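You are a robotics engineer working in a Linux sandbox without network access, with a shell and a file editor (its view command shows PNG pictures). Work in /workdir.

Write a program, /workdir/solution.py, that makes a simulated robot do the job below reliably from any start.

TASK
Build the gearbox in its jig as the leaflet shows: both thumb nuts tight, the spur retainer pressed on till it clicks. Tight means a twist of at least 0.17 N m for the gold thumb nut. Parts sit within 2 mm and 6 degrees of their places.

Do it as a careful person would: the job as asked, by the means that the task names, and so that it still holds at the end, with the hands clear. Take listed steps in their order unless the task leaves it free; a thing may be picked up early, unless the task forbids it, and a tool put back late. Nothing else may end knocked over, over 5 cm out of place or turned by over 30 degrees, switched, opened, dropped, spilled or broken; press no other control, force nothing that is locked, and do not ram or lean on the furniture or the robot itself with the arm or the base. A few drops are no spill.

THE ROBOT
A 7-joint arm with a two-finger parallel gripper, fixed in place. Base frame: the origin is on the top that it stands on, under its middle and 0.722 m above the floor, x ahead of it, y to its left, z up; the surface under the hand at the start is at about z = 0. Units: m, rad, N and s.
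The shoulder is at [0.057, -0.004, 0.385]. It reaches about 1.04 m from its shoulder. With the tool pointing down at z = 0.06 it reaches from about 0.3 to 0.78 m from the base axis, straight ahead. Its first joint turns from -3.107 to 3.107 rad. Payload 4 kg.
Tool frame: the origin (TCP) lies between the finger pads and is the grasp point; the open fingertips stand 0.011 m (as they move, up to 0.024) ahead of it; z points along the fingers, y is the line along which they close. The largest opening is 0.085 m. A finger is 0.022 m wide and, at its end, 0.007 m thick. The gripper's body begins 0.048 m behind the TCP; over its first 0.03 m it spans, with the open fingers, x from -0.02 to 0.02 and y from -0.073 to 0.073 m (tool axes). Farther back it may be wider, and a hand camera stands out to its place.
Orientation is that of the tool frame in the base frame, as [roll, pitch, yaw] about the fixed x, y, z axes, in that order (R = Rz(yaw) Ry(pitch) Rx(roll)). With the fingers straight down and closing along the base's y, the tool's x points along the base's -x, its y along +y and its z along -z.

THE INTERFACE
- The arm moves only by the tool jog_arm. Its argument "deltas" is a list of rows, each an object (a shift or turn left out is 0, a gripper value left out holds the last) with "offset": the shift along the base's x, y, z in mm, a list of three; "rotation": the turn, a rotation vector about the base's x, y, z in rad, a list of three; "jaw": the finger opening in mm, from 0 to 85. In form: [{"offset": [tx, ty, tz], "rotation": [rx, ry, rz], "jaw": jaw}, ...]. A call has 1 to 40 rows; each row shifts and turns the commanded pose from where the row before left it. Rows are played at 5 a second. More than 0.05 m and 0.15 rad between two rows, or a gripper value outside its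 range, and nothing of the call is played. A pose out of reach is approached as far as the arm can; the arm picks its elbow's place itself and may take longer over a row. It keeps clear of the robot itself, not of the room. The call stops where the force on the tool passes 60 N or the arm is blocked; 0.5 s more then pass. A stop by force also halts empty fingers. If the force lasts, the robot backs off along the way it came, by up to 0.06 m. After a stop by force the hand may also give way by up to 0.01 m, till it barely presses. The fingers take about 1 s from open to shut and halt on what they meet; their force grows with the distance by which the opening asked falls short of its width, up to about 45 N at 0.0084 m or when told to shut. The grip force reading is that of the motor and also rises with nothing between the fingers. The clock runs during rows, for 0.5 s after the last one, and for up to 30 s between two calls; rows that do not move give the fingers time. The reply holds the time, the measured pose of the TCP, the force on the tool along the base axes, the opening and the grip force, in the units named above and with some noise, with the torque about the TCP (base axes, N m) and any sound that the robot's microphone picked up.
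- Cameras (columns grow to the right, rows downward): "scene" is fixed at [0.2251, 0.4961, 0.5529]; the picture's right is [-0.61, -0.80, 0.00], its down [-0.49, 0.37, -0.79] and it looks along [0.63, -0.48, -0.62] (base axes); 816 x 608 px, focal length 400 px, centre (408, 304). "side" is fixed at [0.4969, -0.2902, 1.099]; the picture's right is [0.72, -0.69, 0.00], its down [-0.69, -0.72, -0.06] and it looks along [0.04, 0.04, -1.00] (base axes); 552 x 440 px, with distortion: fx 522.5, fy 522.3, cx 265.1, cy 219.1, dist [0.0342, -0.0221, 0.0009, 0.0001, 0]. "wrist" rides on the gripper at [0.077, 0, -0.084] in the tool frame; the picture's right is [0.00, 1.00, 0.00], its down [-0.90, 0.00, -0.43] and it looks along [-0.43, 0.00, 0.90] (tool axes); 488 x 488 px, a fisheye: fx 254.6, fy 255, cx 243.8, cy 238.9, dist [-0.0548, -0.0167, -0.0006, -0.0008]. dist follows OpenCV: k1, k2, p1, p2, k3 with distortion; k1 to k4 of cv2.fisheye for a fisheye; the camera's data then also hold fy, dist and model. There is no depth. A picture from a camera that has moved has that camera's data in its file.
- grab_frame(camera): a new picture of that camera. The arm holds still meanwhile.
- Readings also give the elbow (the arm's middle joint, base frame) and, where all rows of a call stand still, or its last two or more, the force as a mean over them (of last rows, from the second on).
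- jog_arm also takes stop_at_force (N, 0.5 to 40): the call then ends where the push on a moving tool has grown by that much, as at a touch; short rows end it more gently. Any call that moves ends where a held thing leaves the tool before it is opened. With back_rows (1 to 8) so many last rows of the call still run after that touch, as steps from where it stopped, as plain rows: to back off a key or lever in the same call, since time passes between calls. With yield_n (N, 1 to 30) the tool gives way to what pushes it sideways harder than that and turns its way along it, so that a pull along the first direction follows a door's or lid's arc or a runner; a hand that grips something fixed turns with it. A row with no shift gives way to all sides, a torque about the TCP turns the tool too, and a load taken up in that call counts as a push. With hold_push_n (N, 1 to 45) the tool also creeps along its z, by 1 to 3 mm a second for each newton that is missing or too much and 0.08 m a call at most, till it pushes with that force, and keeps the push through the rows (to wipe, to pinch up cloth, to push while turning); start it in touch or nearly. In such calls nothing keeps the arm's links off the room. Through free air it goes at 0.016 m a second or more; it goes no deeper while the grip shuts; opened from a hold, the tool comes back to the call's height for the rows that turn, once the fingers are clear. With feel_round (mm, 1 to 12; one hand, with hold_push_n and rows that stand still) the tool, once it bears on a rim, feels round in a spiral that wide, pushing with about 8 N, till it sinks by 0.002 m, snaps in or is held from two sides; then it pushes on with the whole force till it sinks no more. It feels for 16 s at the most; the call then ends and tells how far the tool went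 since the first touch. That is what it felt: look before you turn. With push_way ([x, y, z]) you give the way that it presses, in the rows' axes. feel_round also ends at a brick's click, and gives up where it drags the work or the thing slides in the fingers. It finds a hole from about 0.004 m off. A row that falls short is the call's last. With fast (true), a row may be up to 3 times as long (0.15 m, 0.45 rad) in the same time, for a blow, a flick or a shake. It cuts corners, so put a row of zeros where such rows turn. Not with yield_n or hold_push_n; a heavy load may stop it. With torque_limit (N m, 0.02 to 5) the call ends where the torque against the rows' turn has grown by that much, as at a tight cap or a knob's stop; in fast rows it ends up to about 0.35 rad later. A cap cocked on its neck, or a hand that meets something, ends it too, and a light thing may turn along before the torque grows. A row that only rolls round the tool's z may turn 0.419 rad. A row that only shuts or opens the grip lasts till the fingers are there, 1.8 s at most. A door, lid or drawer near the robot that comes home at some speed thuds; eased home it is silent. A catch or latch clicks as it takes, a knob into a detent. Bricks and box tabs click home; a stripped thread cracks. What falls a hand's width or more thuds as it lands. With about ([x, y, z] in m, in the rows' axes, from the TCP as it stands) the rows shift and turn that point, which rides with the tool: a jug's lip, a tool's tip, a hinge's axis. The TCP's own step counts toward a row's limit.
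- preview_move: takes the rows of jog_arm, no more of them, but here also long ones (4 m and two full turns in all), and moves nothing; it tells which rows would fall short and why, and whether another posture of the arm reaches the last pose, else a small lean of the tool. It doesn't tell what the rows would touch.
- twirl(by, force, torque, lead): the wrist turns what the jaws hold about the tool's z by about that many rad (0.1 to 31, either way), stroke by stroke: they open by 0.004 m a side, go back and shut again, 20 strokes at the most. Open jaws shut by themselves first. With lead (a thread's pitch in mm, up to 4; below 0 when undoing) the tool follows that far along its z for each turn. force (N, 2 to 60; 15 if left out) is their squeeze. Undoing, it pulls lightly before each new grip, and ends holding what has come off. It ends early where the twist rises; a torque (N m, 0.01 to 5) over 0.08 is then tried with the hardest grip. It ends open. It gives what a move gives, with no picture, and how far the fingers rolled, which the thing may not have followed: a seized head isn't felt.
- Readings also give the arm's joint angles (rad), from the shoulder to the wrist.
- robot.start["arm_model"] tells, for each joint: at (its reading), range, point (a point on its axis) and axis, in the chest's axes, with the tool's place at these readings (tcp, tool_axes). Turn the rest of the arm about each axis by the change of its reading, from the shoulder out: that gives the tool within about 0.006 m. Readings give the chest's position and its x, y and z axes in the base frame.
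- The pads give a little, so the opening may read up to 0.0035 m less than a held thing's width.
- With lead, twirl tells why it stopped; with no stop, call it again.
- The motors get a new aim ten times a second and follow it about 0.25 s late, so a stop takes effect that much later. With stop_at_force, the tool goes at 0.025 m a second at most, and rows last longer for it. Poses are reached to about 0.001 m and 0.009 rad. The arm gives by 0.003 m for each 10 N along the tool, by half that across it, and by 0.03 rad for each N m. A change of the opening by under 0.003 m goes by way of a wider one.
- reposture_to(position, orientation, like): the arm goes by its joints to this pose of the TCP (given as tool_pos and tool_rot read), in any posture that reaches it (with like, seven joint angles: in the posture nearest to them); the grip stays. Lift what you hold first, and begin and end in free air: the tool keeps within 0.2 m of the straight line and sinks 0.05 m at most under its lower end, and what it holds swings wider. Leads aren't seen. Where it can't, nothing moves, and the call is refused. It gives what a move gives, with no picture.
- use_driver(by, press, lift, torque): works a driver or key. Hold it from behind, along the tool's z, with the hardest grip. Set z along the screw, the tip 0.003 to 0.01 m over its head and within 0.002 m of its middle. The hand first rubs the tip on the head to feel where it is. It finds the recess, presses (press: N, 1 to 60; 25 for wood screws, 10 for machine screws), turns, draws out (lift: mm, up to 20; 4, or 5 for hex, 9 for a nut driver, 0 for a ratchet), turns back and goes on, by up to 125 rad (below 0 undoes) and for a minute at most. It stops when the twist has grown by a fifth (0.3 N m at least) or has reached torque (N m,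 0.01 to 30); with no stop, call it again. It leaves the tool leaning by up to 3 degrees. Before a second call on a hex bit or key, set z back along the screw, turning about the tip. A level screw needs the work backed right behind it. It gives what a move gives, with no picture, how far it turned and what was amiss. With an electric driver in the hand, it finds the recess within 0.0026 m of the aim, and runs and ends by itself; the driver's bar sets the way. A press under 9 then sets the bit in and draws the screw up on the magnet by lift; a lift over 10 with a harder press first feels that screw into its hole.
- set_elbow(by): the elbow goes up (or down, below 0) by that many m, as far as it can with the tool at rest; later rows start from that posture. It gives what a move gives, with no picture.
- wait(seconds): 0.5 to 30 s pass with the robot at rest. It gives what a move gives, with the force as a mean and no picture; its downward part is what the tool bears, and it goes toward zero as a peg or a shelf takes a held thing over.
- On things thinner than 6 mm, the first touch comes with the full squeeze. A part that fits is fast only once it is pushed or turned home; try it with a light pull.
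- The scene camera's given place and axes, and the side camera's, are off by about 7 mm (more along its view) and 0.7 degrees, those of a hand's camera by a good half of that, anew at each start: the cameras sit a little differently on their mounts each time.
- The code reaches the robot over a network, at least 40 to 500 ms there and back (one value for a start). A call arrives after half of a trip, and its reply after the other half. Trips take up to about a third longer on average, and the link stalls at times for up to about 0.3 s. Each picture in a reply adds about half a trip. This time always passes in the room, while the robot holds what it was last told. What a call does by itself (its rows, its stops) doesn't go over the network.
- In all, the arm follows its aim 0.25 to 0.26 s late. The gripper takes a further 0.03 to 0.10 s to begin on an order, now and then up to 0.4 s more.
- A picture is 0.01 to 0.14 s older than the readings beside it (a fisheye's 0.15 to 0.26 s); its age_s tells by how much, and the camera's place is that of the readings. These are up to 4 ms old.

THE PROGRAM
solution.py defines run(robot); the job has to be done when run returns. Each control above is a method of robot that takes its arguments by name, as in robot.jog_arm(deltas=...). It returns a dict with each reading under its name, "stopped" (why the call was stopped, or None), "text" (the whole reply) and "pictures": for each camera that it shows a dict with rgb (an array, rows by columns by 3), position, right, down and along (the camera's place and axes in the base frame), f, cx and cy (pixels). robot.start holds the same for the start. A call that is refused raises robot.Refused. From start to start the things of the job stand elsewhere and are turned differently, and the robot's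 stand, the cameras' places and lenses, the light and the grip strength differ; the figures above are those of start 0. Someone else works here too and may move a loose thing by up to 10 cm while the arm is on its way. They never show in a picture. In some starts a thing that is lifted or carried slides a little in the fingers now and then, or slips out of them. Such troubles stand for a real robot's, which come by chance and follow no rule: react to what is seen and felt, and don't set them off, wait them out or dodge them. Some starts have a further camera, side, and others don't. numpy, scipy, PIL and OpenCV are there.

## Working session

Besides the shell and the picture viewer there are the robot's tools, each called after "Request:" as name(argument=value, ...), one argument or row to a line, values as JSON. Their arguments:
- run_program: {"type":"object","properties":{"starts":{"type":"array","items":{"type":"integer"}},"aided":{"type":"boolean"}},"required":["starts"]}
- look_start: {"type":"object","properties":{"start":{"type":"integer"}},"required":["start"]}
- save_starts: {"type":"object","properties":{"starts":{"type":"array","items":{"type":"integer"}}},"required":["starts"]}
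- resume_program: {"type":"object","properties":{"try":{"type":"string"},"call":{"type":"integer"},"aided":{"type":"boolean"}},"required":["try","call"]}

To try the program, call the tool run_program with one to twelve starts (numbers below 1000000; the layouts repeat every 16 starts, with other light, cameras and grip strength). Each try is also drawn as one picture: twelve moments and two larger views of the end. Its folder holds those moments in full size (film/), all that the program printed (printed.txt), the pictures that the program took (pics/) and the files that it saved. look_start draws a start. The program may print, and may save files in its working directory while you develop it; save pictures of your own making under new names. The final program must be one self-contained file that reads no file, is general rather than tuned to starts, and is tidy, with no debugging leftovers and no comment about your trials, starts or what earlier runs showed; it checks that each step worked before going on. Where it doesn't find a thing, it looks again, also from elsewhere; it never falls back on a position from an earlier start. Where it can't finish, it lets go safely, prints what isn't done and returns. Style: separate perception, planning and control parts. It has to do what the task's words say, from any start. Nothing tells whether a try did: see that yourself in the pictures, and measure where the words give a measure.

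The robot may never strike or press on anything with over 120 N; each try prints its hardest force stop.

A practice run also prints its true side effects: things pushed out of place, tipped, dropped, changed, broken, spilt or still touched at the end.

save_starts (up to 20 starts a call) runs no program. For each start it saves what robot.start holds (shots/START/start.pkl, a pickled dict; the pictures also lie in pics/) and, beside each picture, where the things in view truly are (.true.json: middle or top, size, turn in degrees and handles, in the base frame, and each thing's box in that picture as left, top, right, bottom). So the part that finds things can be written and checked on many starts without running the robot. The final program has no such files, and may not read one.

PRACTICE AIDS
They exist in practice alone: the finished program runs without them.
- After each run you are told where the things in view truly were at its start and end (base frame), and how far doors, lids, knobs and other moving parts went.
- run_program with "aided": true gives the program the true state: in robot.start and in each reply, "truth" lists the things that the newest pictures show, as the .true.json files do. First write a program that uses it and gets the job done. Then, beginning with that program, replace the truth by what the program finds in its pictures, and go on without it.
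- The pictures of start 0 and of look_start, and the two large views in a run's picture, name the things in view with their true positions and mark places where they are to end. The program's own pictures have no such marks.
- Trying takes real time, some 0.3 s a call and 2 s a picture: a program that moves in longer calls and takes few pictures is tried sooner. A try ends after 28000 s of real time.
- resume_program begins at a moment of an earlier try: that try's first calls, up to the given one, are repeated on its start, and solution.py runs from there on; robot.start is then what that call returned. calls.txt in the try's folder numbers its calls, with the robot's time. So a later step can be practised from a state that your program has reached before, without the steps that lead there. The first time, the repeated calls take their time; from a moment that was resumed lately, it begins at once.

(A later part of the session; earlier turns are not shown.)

View /workdir/tmp/m.png

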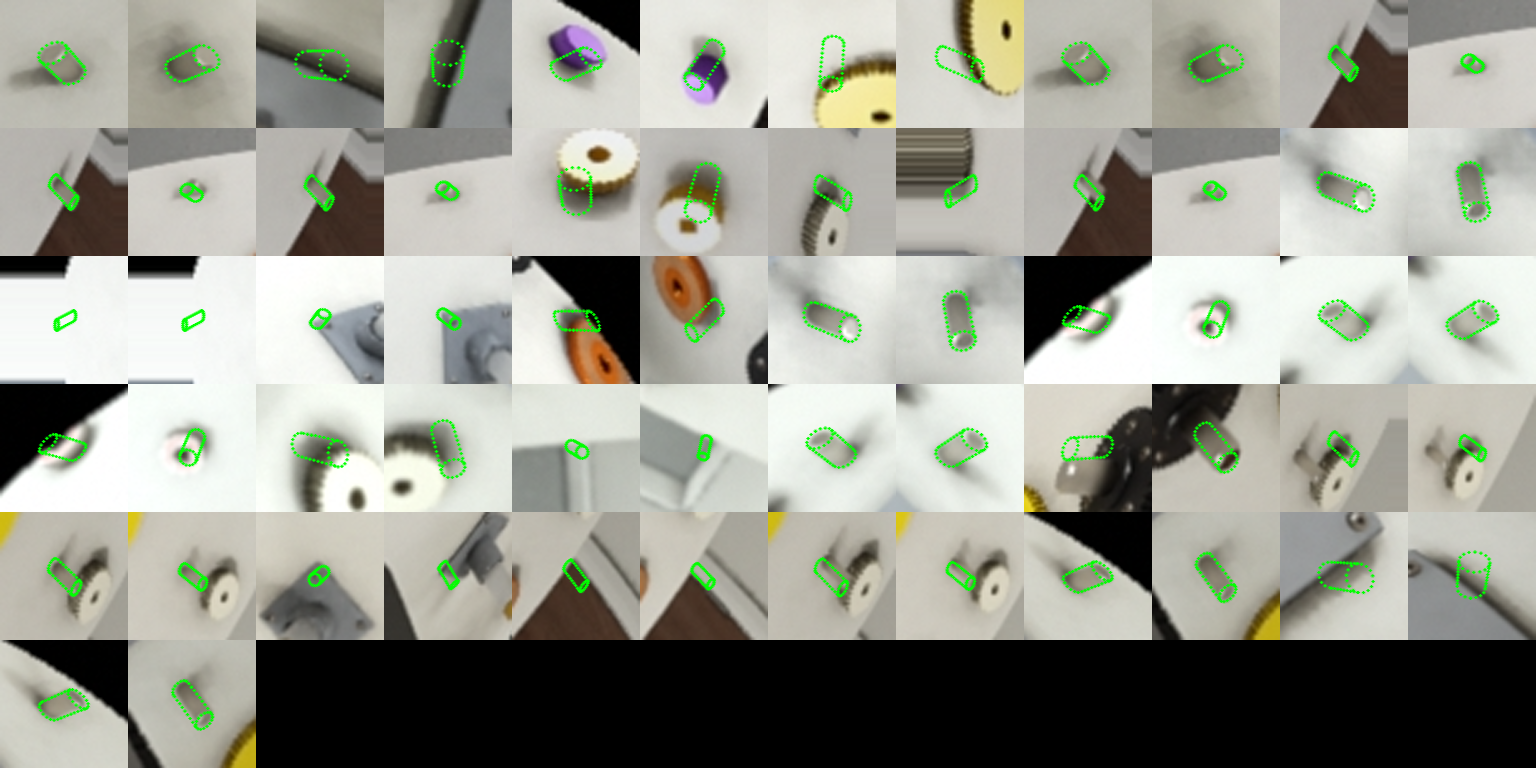

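```bash
cd /workdir && ls && ls src dev tmp runs && wc -l src/*
```

```text
dev
pics
runs
shots
solution.py
src
start0
tmp
dev:
ba.py
ba2.py
base0.py
base1.py
build.sh
collect.py
data.py
exp_full.py
mont.py
sol.py
vis.py

runs:
002_start1
003_start8
004_start8
006_start8
007_start8
008_start8
009_start8
010_start0
010_start3
010_start9
011_start1
011_start10
011_start11
011_start13
011_start14
011_start15
011_start2
011_start3
011_start5
011_start6
011_start7
011_start9

src:
a_head.py
b_models.py
c_camera.py
e_fit.py
g_survey.py
m_plan.py
p_arm.py

tmp:
cal8_cam_0.01.npy
cal8_cam_100.npy
cal8_read_0.01.npy
cal8_read_100.npy
cal8b_cam_0.01.npy
cal8b_cam_100.npy
cal8b_read_0.01.npy
cal8b_read_100.npy
g.py
g2.py
m.png
m2.png
mon.txt
scene0.png
scene1.png
side0.png
side1.png
t1.py
t10.py
t10b.py
t2.py
t3.py
t4.py
t5.py
t6.py
t7.py
t8.py
t9.py
tab.py
traces.pkl
wrist0.png
wrist1.png
  151 src/a_head.py
  147 src/b_models.py
  244 src/c_camera.py
  176 src/e_fit.py
  181 src/g_survey.py
  157 src/m_plan.py
   71 src/p_arm.py
 1127 total
```

```bash
cd /workdir && cat src/a_head.py src/b_models.py
```

```text
"""Builds the leaflet's gearbox in its jig, guided by the hand camera and by touch.

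Lengths are in millimetres, angles in radians and forces in newtons.
The file runs from models over perception, planning and control to the job itself.
"""
import itertools
from dataclasses import dataclass
from functools import cached_property, lru_cache

import cv2
import numpy as np
from scipy import ndimage
from scipy.optimize import least_squares
from scipy.spatial import cKDTree
from scipy.spatial.transform import Rotation

# ======================================================================================
# Geometry
# ======================================================================================

X, Y, UP = np.eye(3)


def wrap(angle):
    return (angle + np.pi) % (2 * np.pi) - np.pi


def norm(v):
    return np.linalg.norm(v, axis=-1)


def unit(v):
    return v / (norm(v)[..., None] + 1e-12)


def rot(vector):
    return Rotation.from_rotvec(vector).as_matrix()


def rotvec(matrix):
    return Rotation.from_matrix(matrix).as_rotvec()


def bearing_of(v):
    return np.arctan2(v[1], v[0])


def spokes(count):
    """Evenly spread level unit vectors."""
    angle = np.arange(count) * 2 * np.pi / count
    return np.c_[np.cos(angle), np.sin(angle), np.zeros(count)]


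class Pose:
    """A rigid frame; `a @ b` chains frames and `a(points)` maps points out of it."""

    def __init__(self, p=(0, 0, 0), R=np.eye(3)):
        self.p, self.R = np.array(p, float), np.array(R, float)

    def __matmul__(self, other):
        return Pose(self(other.p), self.R @ other.R)

    def __call__(self, points):
        return np.asarray(points, float) @ self.R.T + self.p

    def local(self, points):
        return (np.asarray(points, float) - self.p) @ self.R

    def inverse(self):
        return Pose(-self.p @ self.R, self.R.T)

    def shifted(self, offset):
        return Pose(self.p + offset, self.R)

    def turned(self, vector, about):
        turn = rot(vector)
        return Pose(about + turn @ (self.p - about), turn @ self.R)

    @property
    def yaw(self):
        return bearing_of(self.R[:, 0])

    @property
    def axis(self):
        return self.R[:, 2]

    @property
    def tilt(self):
        return np.arccos(np.clip(self.R[2, 2], -1, 1))


def level_pose(x, y, z, yaw=0.0):
    return Pose((x, y, z), rot(yaw * UP))


def attitude(heading, lean=0.0):
    """Tool axes: camera side toward `heading`, fingers swung from the vertical toward it by `lean`."""
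    return rot(heading * UP) @ np.diag([1.0, -1.0, -1.0]) @ rot(lean * Y)


def along_polygon(corners, spacing):
    """Evenly spaced points of a counter-clockwise polygon, and its outward normals there."""
    sides = np.roll(corners, -1, 0) - corners
    starts = np.r_[0, np.cumsum(norm(sides))]
    at = np.arange(spacing / 2, starts[-1], spacing)
    side = np.searchsorted(starts, at) - 1
    way = unit(sides)[side]
    return corners[side] + way * (at - starts[side])[:, None], np.c_[way[:, 1], -way[:, 0]]


def polygon_distance(points, corners):
    """Signed distance of points from a convex counter-clockwise polygon."""
    way = unit(np.roll(corners, -1, 0) - corners)
    outward = np.c_[way[:, 1], -way[:, 0]]
    return (points[..., :2] @ outward.T - (corners * outward).sum(1)).max(-1)


def rectangle(length, width):
    return np.array([[1, -1], [1, 1], [-1, 1], [-1, -1]]) * [length / 2, width / 2]


def at_height(points, z):
    return np.concatenate([points[..., :2], np.full(points.shape[:-1] + (1,), float(z))], -1)


def joined(clouds):
    return np.concatenate([np.zeros((0, 3)), *clouds])


def distances(points, cloud):
    """From each point to the nearest one of a cloud."""
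    return cKDTree(cloud).query(points)[0]


def prism_points(corners, low, high, spacing):
    """Points on the top and the sides of an upright prism."""
    grid = np.stack(np.meshgrid(*map(np.arange, corners.min(0), corners.max(0), (spacing, spacing))), -1)
    rim = np.r_[along_polygon(corners, spacing)[0], corners]
    return np.concatenate([at_height(grid[polygon_distance(grid, corners) < 0], high)]
                          + [at_height(rim, z) for z in np.arange(high, low, -spacing)])


def cylinder_points(radius, low, high, spacing):
    """Points all over an upright cylinder."""
    def ring(r, z):
        return spokes(int(2 * np.pi * r / spacing) + 3) * r + z * UP
    levels = np.linspace(low, high, int((high - low) / spacing) + 2)
    return np.concatenate([ring(radius, z) for z in levels]
                          + [ring(r, z) for r in np.arange(radius - spacing, 0, -spacing) for z in (low, high)])


# ======================================================================================
# Models: the kit and the robot
# ======================================================================================

HALF_OUTLINE = np.array([[85.5, 1.9], [84.4, 5.2], [81.2, 7.9], [42.3, 28.0], [33.1, 29.5],
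                         [-42.7, 17.0], [-78.1, 8.9], [-82.6, 7.2], [-85.4, 2.7]])
OUTLINE = np.r_[HALF_OUTLINE, HALF_OUTLINE[::-1] * [1, -1]]   # of case, cover and the line on the jig
JIG_PLATE, JIG_HEIGHT = rectangle(222, 94), 12.0
RACK_PLATE, RACK_HEIGHT, RACK_BOSSES = rectangle(175, 58), 5.0, (-55, 0, 55)
SHAFT_X, IDLER_X, DIFF_X, STUD_X = -34.0, -7.0, 33.0, 77.0     # stations along the case
CASE_TOP, BOSS_TOP, STUD_TOP, COVER_HEIGHT = 9.0, 17.0, 51.0, 27.0


@dataclass(frozen=True)
class Body:
    """An upright cylinder in a part's frame or, with no radius, the OUTLINE prism.

    `cue` tells how its inside differs from its outside in a picture: a colour ("-" before it where
    the colour is outside), "dark", "light" or just "edge". `rings` are (radius, cue) on its end faces.
    """
    radius: float
    low: float
    high: float
    cue: str
    rings: tuple = ()
    x: float = 0.0
    teeth: float = 0.0          # how far they stand out of the radius
    hollow: bool = False

    @cached_property
    def rim(self):
        """Points round the body at z = 0, and the outward normals there."""
        if not self.radius:
            return tuple(at_height(flat, 0) for flat in along_polygon(OUTLINE, 4.0))
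        outward = spokes(int(max(16, 2.4 * self.radius)))
        return outward * self.radius + self.x * X, outward

    def hides(self, points, eye):
        """Which points lie behind the body, seen from `eye`."""
        rim, outward = self.rim
        normals = np.r_[outward[::2], [UP, -UP]]
        limits = np.r_[(rim * outward).sum(1)[::2] - 0.03 * self.radius, self.high, -self.low] - 0.2
        closing = (eye - points) @ normals.T + 1e-9
        crossing = (limits - points @ normals.T) / closing
        return np.where(closing < 0, crossing, 0).max(1) < np.where(closing > 0, crossing, 1).min(1)


@dataclass(frozen=True)
class Kind:
    """A kind of part. Its frame has the origin under its middle and z up, as it is built in."""
    name: str
    colour: str
    bodies: tuple
    grip_width: float
    grip_height: float          # of the fingertips over the part's foot
    reversible: bool = False    # the same either way up

    @cached_property
    def height(self):
        return max(body.high for body in self.bodies)

    @cached_property
    def is_round(self):
        return all(body.radius for body in self.bodies)

    @cached_property
    def widest(self):
        return max(self.bodies, key=lambda body: body.radius or np.inf)

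    @cached_property
    def radius(self):
        return self.widest.radius + self.widest.teeth or OUTLINE.max()

    @cached_property
    def middle(self):
        return (self.widest.low + self.widest.high) / 2 * UP

    @cached_property
    def lying_tilt(self):
        """The tilt of its axis when it has fallen over."""
        top = self.bodies[-1]
        return np.pi / 2 + np.arctan2(self.widest.radius - top.radius, top.high - self.widest.high)

    @cached_property
    def cloud(self):
        return np.concatenate([cylinder_points(b.radius + b.teeth, b.low, b.high, 3.5) + b.x * X if b.radius
                               else prism_points(OUTLINE, -0.1, b.high, 4.5) for b in self.bodies])


CASE = Kind("gearbox case", "", (
    Body(0, 0, CASE_TOP, "edge"),
    Body(14.1, CASE_TOP, 12.8, "light", ((11.6, "dark"),), SHAFT_X),
    Body(17.1, CASE_TOP, 12.8, "light", ((14.6, "dark"),), DIFF_X),
    Body(8, CASE_TOP, BOSS_TOP, "light", ((4.0, "dark"),), IDLER_X),
    *(Body(3, CASE_TOP, STUD_TOP, "edge", (), x) for x in (-STUD_X, STUD_X))), 54.5, 1.2)
COVER = Kind("gearbox cover", "blue", (
    Body(0, 0, COVER_HEIGHT, "blue"),
    Body(14.2, COVER_HEIGHT, 31, "edge", (), SHAFT_X, hollow=True),
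    Body(17.2, COVER_HEIGHT, 31, "edge", (), DIFF_X, hollow=True),
    *(Body(radius, COVER_HEIGHT, COVER_HEIGHT, "dark", (), x)
      for x, radius in ((-STUD_X, 3), (SHAFT_X, 5.4), (DIFF_X, 7.3), (STUD_X, 3)))), 54.5, 5.0)
BLUE_BEARING = Kind("large blue bearing", "cyan", (
    Body(14, 0, 8, "edge", ((11.8, "cyan"), (8.0, "-cyan"), (6.4, "dark"))),), 28, 3.5, True)
RED_BEARING = Kind("small red bearing", "red", (
    Body(11, 0, 8, "edge", ((9.1, "red"), (5.7, "-red"), (3.9, "dark"))),), 22, 3.5, True)
PIN = Kind("idler pin", "", (Body(4, 0, 22, "edge"),), 8, 9.5, True)
IDLER = Kind("idler gear", "", (Body(15.1, 0, 12, "light", ((3.7, "dark"),), teeth=0.9),), 31, 2.0, True)
DIFF = Kind("differential gear", "black", (
    Body(6, 0, 8, "edge"), Body(23.2, 8, 20, "black", teeth=1.0), Body(6, 20, 42, "edge")), 12, 27.0)
SHAFT = Kind("top shaft", "black", (
    Body(4, 0, 8, "edge"), Body(10.6, 8, 20, "black", teeth=0.8), Body(4, 20, 62, "edge")), 8, 35.0)
NUT = Kind("gold thumb nut", "gold", (Body(10.6, 0, 12, "gold", ((2.7, "dark"),), teeth=0.5),), 22, 2.5, True)
SLIPPER = Kind("slipper plate", "orange", (Body(19, 0, 8, "orange", ((3.7, "dark"),)),), 38, 1.5)
SPUR = Kind("yellow spur gear", "yellow", (Body(26.6, 0, 8, "yellow", ((3.7, "dark"),), teeth=0.9),), 53, 1.5, True)
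RETAINER = Kind("spur retainer", "purple", (Body(7.9, 0, 14, "purple", teeth=0.5),), 17, 2.0)

CEILING = 280.0                                                # nothing on the table stands taller
SHOULDER = np.array([60.0, 0.0, 385.0])
UPPER_ARM, FOREARM, HAND = 421.0, 314.5, 310.0
OPEN, PAD_HALF_WIDTH = 85.0, 11.0
NOMINAL_MOUNT = Pose((77, 0, -84), rot(-0.445 * Y) @ rot(np.pi / 2 * UP))
ROBOT_STAND = joined([prism_points(rectangle(220, 345) + [17, 45], 65, 102, 12), cylinder_points(108, 0, 65, 15),
                      cylinder_points(50, 100, 400, 15) + at_height(SHOULDER, 0),
                      cylinder_points(30, 100, 400, 15) + [-55, 170, 0]])
ROBOT_MARGIN = joined([cylinder_points(140, 200, 750, 30) + at_height(SHOULDER, 0),     # where the arm won't go
                       cylinder_points(90, 100, 750, 30) + [-55, 170, 0]])


def tip_reach(opening):
    """How far the fingertips stand ahead of the TCP."""
    return np.interp(opening, [0, 10, 20, 30, 40, 50, 60, 70, 85],
                     [24.0, 24.4, 24.2, 23.5, 22.4, 20.8, 18.9, 16.2, 10.9])


def hand_boxes(opening, closing_to=None):
    """The hand as boxes (low corner, high corner) in the tool frame, with the room swept in closing."""
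    inner = opening if closing_to is None else closing_to
    gap, half, tip = inner / 2, opening / 2, tip_reach(inner)
    finger = np.array([[[-11, gap, tip - 9], [11, half + 7.5, tip]],
                       [[-11, gap, tip - 42], [11, half + 14, tip - 7]],
                       [[-19, gap, -100], [19, min(half + 48, 76), tip - 38]]])
    body = [[[-20, -60, -100], [20, 60, -48]], [[-39, -39, -240], [39, 39, -95]],
            [[-57, -22, -132], [-35, 22, -81]], [[35, -17, -130], [108, 17, -78]],
            [[35, -47, -177], [82, 47, -133]], [[-55, -55, -360], [55, 55, -240]]]
    return np.concatenate([finger, np.sort(finger * [1, -1, 1], axis=1), body])
```

```bash
cd /workdir && cat src/c_camera.py src/e_fit.py
```

```text
# ======================================================================================
# Perception: pictures and the camera's calibration
# ======================================================================================

# For each colour: its hue and the spread of it in degrees, and the least saturation that counts.
HUES = {"red": (4, 20, 0.08), "orange": (27.5, 12, 0.15), "gold": (43, 18, 0.15), "yellow": (54, 12, 0.17),
        "cyan": (193, 22, 0.08), "blue": (218, 18, 0.2), "purple": (272, 32, 0.1)}


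def sample(image, pixels):
    """Bilinear look-up at pixel positions of any shape; zero outside the picture."""
    flat = pixels.reshape(-1, 2).astype(np.float32)
    grid = np.r_[flat, np.zeros((-len(flat) % 1024 or 1024, 2), np.float32)].reshape(-1, 1024, 2)
    values = cv2.remap(image, grid, None, cv2.INTER_LINEAR).reshape((-1,) + image.shape[2:])
    return values[:len(flat)].reshape(pixels.shape[:-1] + image.shape[2:])


def blur(image, sigma):
    return cv2.GaussianBlur(image, (0, 0), sigma)


def ramp(value, zero, one):
    return np.clip((value - zero) / (one - zero), 0, 1)


def likeness(image, colour):
    """How much each pixel of a white-balanced picture has a colour, from 0 to 1."""
    hue, saturation, value = cv2.split(cv2.cvtColor(image, cv2.COLOR_RGB2HSV))
    saturation = saturation * value / (value + 0.08)
    if colour == "black":
        return ramp(value, 0.62, 0.25) * ramp(saturation, 0.45, 0.25)
    middle, spread, least = HUES[colour]
    return ramp(abs((hue - middle + 180) % 360 - 180), spread, spread / 2) * ramp(saturation, least, least + 0.45)


class Camera:
    """The hand's fisheye camera and its place on the tool."""

    def __init__(self, picture):
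        self.focal = np.array([picture["f"], picture["fy"]])
        self.centre = np.array([picture["cx"], picture["cy"]])
        self.poly = np.r_[np.asarray(picture["dist"])[::-1], 1.0]
        self.mount = NOMINAL_MOUNT
        rows, columns = picture["rgb"].shape[:2]
        self.pixel_rays = self.rays(np.stack(np.meshgrid(np.arange(columns), np.arange(rows)), -1))
        self.masks = {}

    def remount(self, mount):
        self.mount, self.masks = mount, {}

    def project(self, points):
        off_axis = np.hypot(points[..., 0], points[..., 1]) + 1e-9
        angle = np.minimum(np.arctan2(off_axis, points[..., 2]), 1.45)
        scale = angle * np.polyval(self.poly, angle * angle) / off_axis
        return self.centre + self.focal * points[..., :2] * scale[..., None]

    def rays(self, pixels):
        flat = (pixels - self.centre) / self.focal
        angle = bent = norm(flat) + 1e-9
        for _ in range(8):
            angle = np.minimum(bent / np.polyval(self.poly, angle * angle), 1.5)
        return np.concatenate([flat * (np.sin(angle) / bent)[..., None], np.cos(angle)[..., None]], -1)

    def behind_hand(self, points, opening, margin=0.0):
        """Which points (tool frame) the fingers or the palm hide."""
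        eye = self.mount.p
        step = 1 / (points - eye + 1e-9)
        hidden = np.zeros(points.shape[:-1], bool)
        for low, high in hand_boxes(opening)[:7]:
            a, b = (low - margin - eye) * step, (high + margin - eye) * step
            enter, leave = np.minimum(a, b).max(-1), np.maximum(a, b).min(-1)
            hidden |= (enter < leave) & (enter < 1) & (leave > 0)
        return hidden

    def clear_pixels(self, opening):
        """1 where a picture shows the room, 0 on the hand and outside the lens."""
        key = round(opening)
        if key not in self.masks:
            hand = self.behind_hand(self.mount(self.pixel_rays * 1000), opening, 2.0)
            self.masks[key] = ((self.pixel_rays[..., 2] > np.cos(1.08)) & ~hand).astype(np.float32)
        return self.masks[key]


class View:
    """One picture with the tool pose at which it was taken."""

    def __init__(self, camera, rgb, tool, opening):
        self.camera, self.rgb, self.tool, self.opening = camera, rgb, tool, opening

    @property
    def pose(self):
        return self.tool @ self.camera.mount

    @property
    def clear(self):
        return self.camera.clear_pixels(self.opening)

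    @cached_property
    def shade(self):
        """Logarithm of the brightness."""
        return np.log(self.rgb.mean(2, dtype=np.float32) + 20)

    @property
    def balanced(self):
        """The picture scaled so that the table is a neutral 1."""
        pixels = self.rgb[::4, ::4][self.clear[::4, ::4] > 0]
        light = pixels[(pixels.min(1) >= np.median(pixels.min(1)))]
        unclipped = light[light.max(1) < 250]
        return self.rgb / np.median(unclipped if len(unclipped) > 100 else light, 0).astype(np.float32)

    @lru_cache(maxsize=16)
    def layer(self, colour):
        return blur(likeness(self.balanced, colour) if colour else self.shade, 0.6)

    def project(self, points):
        return self.camera.project(self.pose.local(points))

    def sees(self, points):
        return sample(self.clear, self.project(points)) > 0.99

    def on_level(self, pixels, z):
        """Where the rays of these pixels meet the level z."""
        pose = self.pose
        rays = self.camera.rays(pixels) @ pose.R.T
        return pose.p + rays * ((z - pose.p[2]) / np.minimum(rays[..., 2], -1e-3))[..., None]


class Chart:
    """A square grid of cells over the table."""

    def __init__(self, centre, half, cell):
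        self.cell = cell
        ticks = np.arange(-half, half + cell / 2, cell)
        self.xy = np.stack(np.meshgrid(ticks, ticks), -1) + centre[:2]

    def pixels(self, view, z):
        return view.project(at_height(self.xy, z))

    def slopes(self, view, z):
        """The view's edges on the level z, as vectors toward the light side with lengths up to 1."""
        pixels = self.pixels(view, z)
        shade = blur(sample(blur(view.shade, 0.7), pixels), 0.8)
        slope = np.stack(np.gradient(shade)[::-1], -1)
        clear = cv2.erode(sample(view.clear, pixels), np.ones((5, 5))) > 0.99
        return slope / (norm(slope)[..., None] + 0.04) * clear[..., None]

    def marks(self, points):
        """1 on the cells that the points fall into."""
        edges = [np.r_[ticks, ticks[-1] + self.cell] - self.cell / 2 for ticks in (self.xy[:, 0, 1], self.xy[0, :, 0])]
        return np.float32(np.histogram2d(points[:, 1], points[:, 0], edges)[0] > 0)

    def match(self, field, corners, yaws):
        """For each cell, the best score and yaw of a polygon: along marks, or darker than the table on slopes."""
        points, normals = along_polygon(corners, self.cell)
        half = int(norm(points).max() / self.cell) + 2
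        layers = cv2.split(blur(np.float32(field), 1.0))
        best, best_yaw = np.full(field.shape[:2], -np.inf), np.zeros(field.shape[:2])
        for yaw in yaws:
            turn = rot(yaw * UP)[:2, :2]
            column, row = (np.round(points @ turn.T / self.cell).astype(int) + half).T
            kernel = np.zeros((2 * half + 1, 2 * half + 1, len(layers)), np.float32)
            np.add.at(kernel, (row, column), (normals @ turn.T if len(layers) > 1 else 1) / len(points))
            score = sum(cv2.filter2D(layer, -1, kernel[..., index], borderType=cv2.BORDER_CONSTANT)
                        for index, layer in enumerate(layers))
            best_yaw[score > best], best = yaw, np.maximum(best, score)
        return best, best_yaw

    def peaks(self, score, yaws=None, z=0.0, count=1, apart=20.0):
        """Level poses at the highest peaks of a score."""
        row, column = np.nonzero((score == ndimage.maximum_filter(score, int(2 * apart / self.cell))) & (score > 0))
        order = np.argsort(-score[row, column])[:count]
        return [level_pose(*self.xy[cell], z, 0.0 if yaws is None else yaws[cell])
                for cell in zip(row[order], column[order])]


def thin_light_lines(view):
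    """Sub-pixel points on the middles of thin light lines."""
    gx, gy, xx, xy, yy = (ndimage.gaussian_filter(view.shade, 1.0, order=order, truncate=6)
                          for order in ((0, 1), (1, 0), (0, 2), (1, 1), (2, 0)))
    bend = (xx + yy) / 2 - np.hypot((xx - yy) / 2, xy)
    angle = 0.5 * np.arctan2(2 * xy, xx - yy) + np.pi / 2
    across = np.stack([np.cos(angle), np.sin(angle)], -1)
    step = -across * ((gx * across[..., 0] + gy * across[..., 1]) / np.minimum(bend, -1e-9))[..., None]
    row, column = np.nonzero((bend < -0.02) & (abs(step).max(-1) <= 0.55) & (view.clear > 0))
    return np.c_[column, row] + step[row, column]


def trace_outline(view, pixels, jig):
    """Follows the white outline near a guess of the jig: the share of it seen, its pixels, a better guess."""
    points = jig.local(view.on_level(pixels, JIG_HEIGHT))
    near = abs(polygon_distance(points, OUTLINE)) < 14
    pixels, points = pixels[near], points[near]

    def moved(x, chosen):
        return level_pose(x[0], x[1], 0, x[2] / 80).local(chosen) * (1 + x[3] / 80)

    x = np.zeros(4)
    for gate in (9.0, 5.0, 2.5, 1.2):
        close = abs(polygon_distance(moved(x, points), OUTLINE)) < gate
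        if close.sum() < 40:
            return 0.0, pixels[:0], jig
        x = least_squares(lambda x: polygon_distance(moved(x, points[close]), OUTLINE), x,
                          loss="cauchy", f_scale=gate / 3).x
    close = abs(polygon_distance(moved(x, points), OUTLINE)) < 0.7
    gaps = cKDTree(moved(x, points[close])[:, :2]).query(along_polygon(OUTLINE, 3.0)[0])[0]
    return np.mean(gaps < 2.0), pixels[close], jig @ level_pose(x[0], x[1], 0, x[2] / 80)


def spot_jig(view, guess=None):
    """Looks for the jig's plate and then for the outline on it; gives what trace_outline gives."""
    guesses, turns = [guess], np.radians([-3, 0, 3])
    if guess is None:
        chart = Chart(view.pose.p, 560, 3.0)
        plates = chart.match(chart.slopes(view, JIG_HEIGHT), JIG_PLATE, np.radians(np.arange(0, 180, 4)))
        guesses, turns = chart.peaks(*plates, count=3, apart=60), np.radians(np.r_[-12:13:3, 168:193:3])
    pixels = thin_light_lines(view)
    traces = [(0.0, pixels[:0], guess)]
    for rough in guesses:
        chart = Chart(rough.p, 150, 2.0)
        lines = chart.match(chart.marks(view.on_level(pixels, JIG_HEIGHT)), OUTLINE, rough.yaw + turns)
        traces += [trace_outline(view, pixels, pose) for pose in chart.peaks(*lines, JIG_HEIGHT, 2, 8)]
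    return max(traces, key=lambda trace: trace[0])


def calibrate(camera, traces, jig):
    """Fits the camera's mount and the jig's pose to outlines (view, pixels); also gives the misfit."""
    rays = [(view.tool, camera.rays(pixels[::2])) for view, pixels in traces]

    def unpack(x):
        return NOMINAL_MOUNT @ Pose(x[:3], rot(x[3:6] / 500)), jig @ level_pose(x[6], x[7], 0, x[8] / 100)

    def misfits(x):
        mount, plate = unpack(x)
        errors = []
        for tool, ray in rays:
            eye = plate.inverse() @ tool @ mount
            way = ray @ eye.R.T
            errors.append(polygon_distance(eye.p - way * (eye.p[2] / way[:, 2:]), OUTLINE) * 150 / eye.p[2])
        return np.concatenate(errors + [0.15 * x[:6]])

    fit = least_squares(misfits, least_squares(misfits, np.zeros(9)).x, loss="soft_l1", f_scale=0.3, max_nfev=20)
    return (*unpack(fit.x), np.median(abs(fit.fun)))


# ======================================================================================
# Perception: fitting a part's model to pictures
# ======================================================================================


@dataclass(eq=False)
class Part:
    kind: Kind
    pose: Pose = None
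    score: float = 0.0          # how well the pictures bore this pose out, up to about 1
    disturbed: bool = False     # it fell or was let go, so it may lie anyhow

    @property
    def middle(self):
        return self.pose(self.kind.middle)

    @property
    def cloud(self):
        return self.pose(self.kind.cloud)

    def hides(self, points, eye):
        points, eye = self.pose.local(points), self.pose.local(eye)
        return np.any([body.hides(points, eye) for body in self.kind.bodies if not body.hollow], 0)


def contours(kind, eye):
    """The edges of a part as seen from `eye` in its frame: (cue, points, tangents, outward normals)."""
    for body in kind.bodies:
        rim, outward = body.rim
        along, facing = np.cross(UP, outward), ((eye - rim) * outward).sum(1) > 0
        for z, face_shows in ((body.high, eye[2] > body.high), (body.low, eye[2] < body.low)):
            if not face_shows and body.low < body.high:
                yield body.cue.replace("light", "edge"), rim[facing] + z * UP, along[facing], outward[facing]
            elif face_shows:
                shown = ~facing | (body.cue in ("edge", "dark", "light"))
                yield body.cue, rim[shown] + z * UP, along[shown], outward[shown]
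                for radius, cue in body.rings:
                    ways = spokes(int(max(16, 2.4 * radius)))
                    yield cue, ways * radius + [body.x, 0, z], np.cross(UP, ways), ways
        if body.radius:
            toward = at_height(eye - body.x * X, 0)
            heights = np.arange(body.low + 1, body.high, 2.5)[:, None]
            for side in (-1, 1):
                way = rot(side * np.arccos(min(body.radius / (norm(toward) + 1e-9), 1)) * UP) @ unit(toward)
                yield (body.cue.replace("light", "edge"), way * body.radius + body.x * X + heights * UP,
                       0 * heights + UP, 0 * heights + way)


def agreement(cue, step):
    """How well the step from outside to inside an edge bears out its cue."""
    if cue in ("edge", "dark", "light"):
        contrast = step / (abs(step) + 0.15)
        return {"edge": abs(contrast), "dark": -contrast, "light": contrast}[cue]
    return -step if cue[0] == "-" else step


class Probes:
    """Pairs of pixels across a part's edges, which rate many small moves of the part at once.

    A move is a weighted sum of `freedoms`: rows of a shift and a turn about the part's middle.
    """

    def __init__(self, part, views, freedoms, slack=0.0, blockers=()):
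        self.groups, expected = [], 0.0
        for view in views:
            eye = view.pose.p
            edges = list(contours(part.kind, part.pose.local(eye)))
            cues = np.concatenate([[cue] * len(points) for cue, points, _, _ in edges if len(points)])
            points, along, outward = (np.concatenate([edge[i] for edge in edges]) @ part.pose.R.T for i in (1, 2, 3))
            points = points + part.pose.p
            across = np.cross(along, unit(points - eye))
            weight = norm(across) * np.where(cues == "edge", 0.5, 1.0)
            for other in (part, *blockers):
                weight[other.hides(points, eye)] = 0
            span = np.maximum(1.1 * norm(points - eye) / view.camera.focal[0],
                              np.where(cues == part.kind.widest.cue, part.kind.widest.teeth, 0)) + slack
            across = unit(across) * (np.sign((across * outward).sum(1)) * span)[:, None]
            shifts = freedoms[:, None, :3] + np.cross(freedoms[:, None, 3:], points - part.middle)
            flow = (view.project(points + 0.01 * shifts) - view.project(points)) * 100
            pairs = view.project(np.stack([points - across, points + across]))
            expected += weight.sum()
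            weight *= view.sees(points)
            for cue in sorted(set(cues[weight > 0])):
                used = (cues == cue) & (weight > 0)
                layer = view.layer("" if cue in ("edge", "dark", "light") else cue.lstrip("-"))
                self.groups.append((cue, layer, np.float32(pairs[:, used]), np.float32(flow[:, used]), weight[used]))
        self.total = max(sum(group[-1].sum() for group in self.groups), 0.4 * expected, 1.0)

    def rate(self, moves):
        scores = np.zeros(len(moves))
        for cue, layer, pairs, flow, weight in self.groups:
            inside, outside = sample(layer, pairs[:, None] + np.tensordot(np.float32(moves), flow, 1))
            scores += agreement(cue, inside - outside) @ weight
        return scores / self.total


def freedoms_of(shifts=(), turns=()):
    return np.array([np.r_[shift, 0, 0, 0] for shift in shifts] + [np.r_[0, 0, 0, turn] for turn in turns])


def moved(part, move, score):
    return Part(part.kind, part.pose.turned(move[3:], part.middle).shifted(move[:3]), score)


def scan(part, views, reach, step, blockers=(), ways=(X, Y)):
    """The best pose on a grid of shifts."""
    ticks = np.arange(-round(reach / step), round(reach / step) + 1) * step
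    moves, freedoms = np.stack(np.meshgrid(ticks, ticks), -1).reshape(-1, 2), freedoms_of(ways)
    scores = Probes(part, views, freedoms, 0.3 * step, blockers).rate(moves)
    return moved(part, moves[scores.argmax()] @ freedoms, scores.max())


def refine(part, views, freedoms, blockers=()):
    """The best pose within a few lengths of each freedom, by drawing ever closer round the best moves."""
    random = np.random.default_rng(0)
    probes = Probes(part, views, freedoms, 0.0, blockers)
    mean, spread = np.zeros(len(freedoms)), np.eye(len(freedoms))
    for _ in range(5 + len(freedoms)):
        draws = random.multivariate_normal(0 * mean, spread, 25 * len(freedoms))
        moves = mean + np.r_[draws, -draws]
        best = moves[np.argsort(0.002 * norm(moves) ** 2 - probes.rate(moves))[:len(moves) // 7]]
        mean, spread = best.mean(0), 0.15 * spread + (best - mean).T @ (best - mean) / len(best)
    return moved(part, mean @ freedoms, probes.rate(mean[None])[0])


def level_freedoms(kind):
    return freedoms_of([X, Y], [] if kind.is_round else [0.02 * UP])


def best_of(fits):
    return max(fits, key=lambda fit: fit.score)


def prominence(part, views):
    """How much better the model fits in its place than beside it."""
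    beside = spokes(12)[:, :2] * min(part.kind.radius + 10, 25)
    return part.score - max(Probes(part, views, freedoms_of([X, Y])).rate(beside).mean(), 0)


def nearest_views(views, point, count):
    return sorted((view for view in views if view.sees(point)), key=lambda view: norm(view.pose.p - point))[:count]


def fit_level(part, views, reach, blockers=()):
    """The part's best place within `reach`, at its present height and tilt."""
    step = max(min(norm(view.pose.p - part.middle) for view in views) / 170, reach / 14)
    turns = [0.0] if part.kind.is_round else np.linspace(-1, 1, 5) * reach / 150
    rough = best_of(scan(Part(part.kind, part.pose.turned(turn * UP, part.middle)), views, reach, step, blockers)
                    for turn in turns)
    return refine(rough, views, level_freedoms(part.kind), blockers)


def resting(kind, place, bearing, tilt):
    """The part with its middle over a place, tipped toward a bearing and touching the level of that place."""
    axes = rot(bearing * UP) @ rot(tilt * Y)
    return Part(kind, Pose(at_height(place - axes @ kind.middle, place[2] - (kind.cloud @ axes[2]).min()), axes))


def fit_tipped(kind, place, views, reach, blockers=()):
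    """The best pose of a round part that leans on something or lies on its side."""
    tilts = sorted({0.4, 0.8, kind.lying_tilt})
    guesses = [resting(kind, place, bearing, tilt) for tilt in tilts
               for bearing in np.linspace(0, 2 * np.pi, int(6 + kind.height * np.sin(tilt) / 2.5), endpoint=False)]
    rough = sorted((scan(guess, views, reach, reach / 8, blockers) for guess in guesses), key=lambda fit: -fit.score)
    fit = best_of(fit_freely(fit, views, blockers) for fit in rough[:3])
    return Part(kind, fit.pose, fit.score - 0.05)       # with more freedom, chance alone fits better


def fit_freely(part, views, blockers=()):
    """Refines a pose in place, height and tilt, which takes views from more than one side."""
    turns = part.pose.R.T[:2 if part.kind.is_round else 3] * 2 / max(part.kind.radius, 0.6 * part.kind.height)
    for scale in (1.5, 0.7):
        part = refine(part, views, scale * freedoms_of(np.eye(3), turns), blockers)
    return part
```

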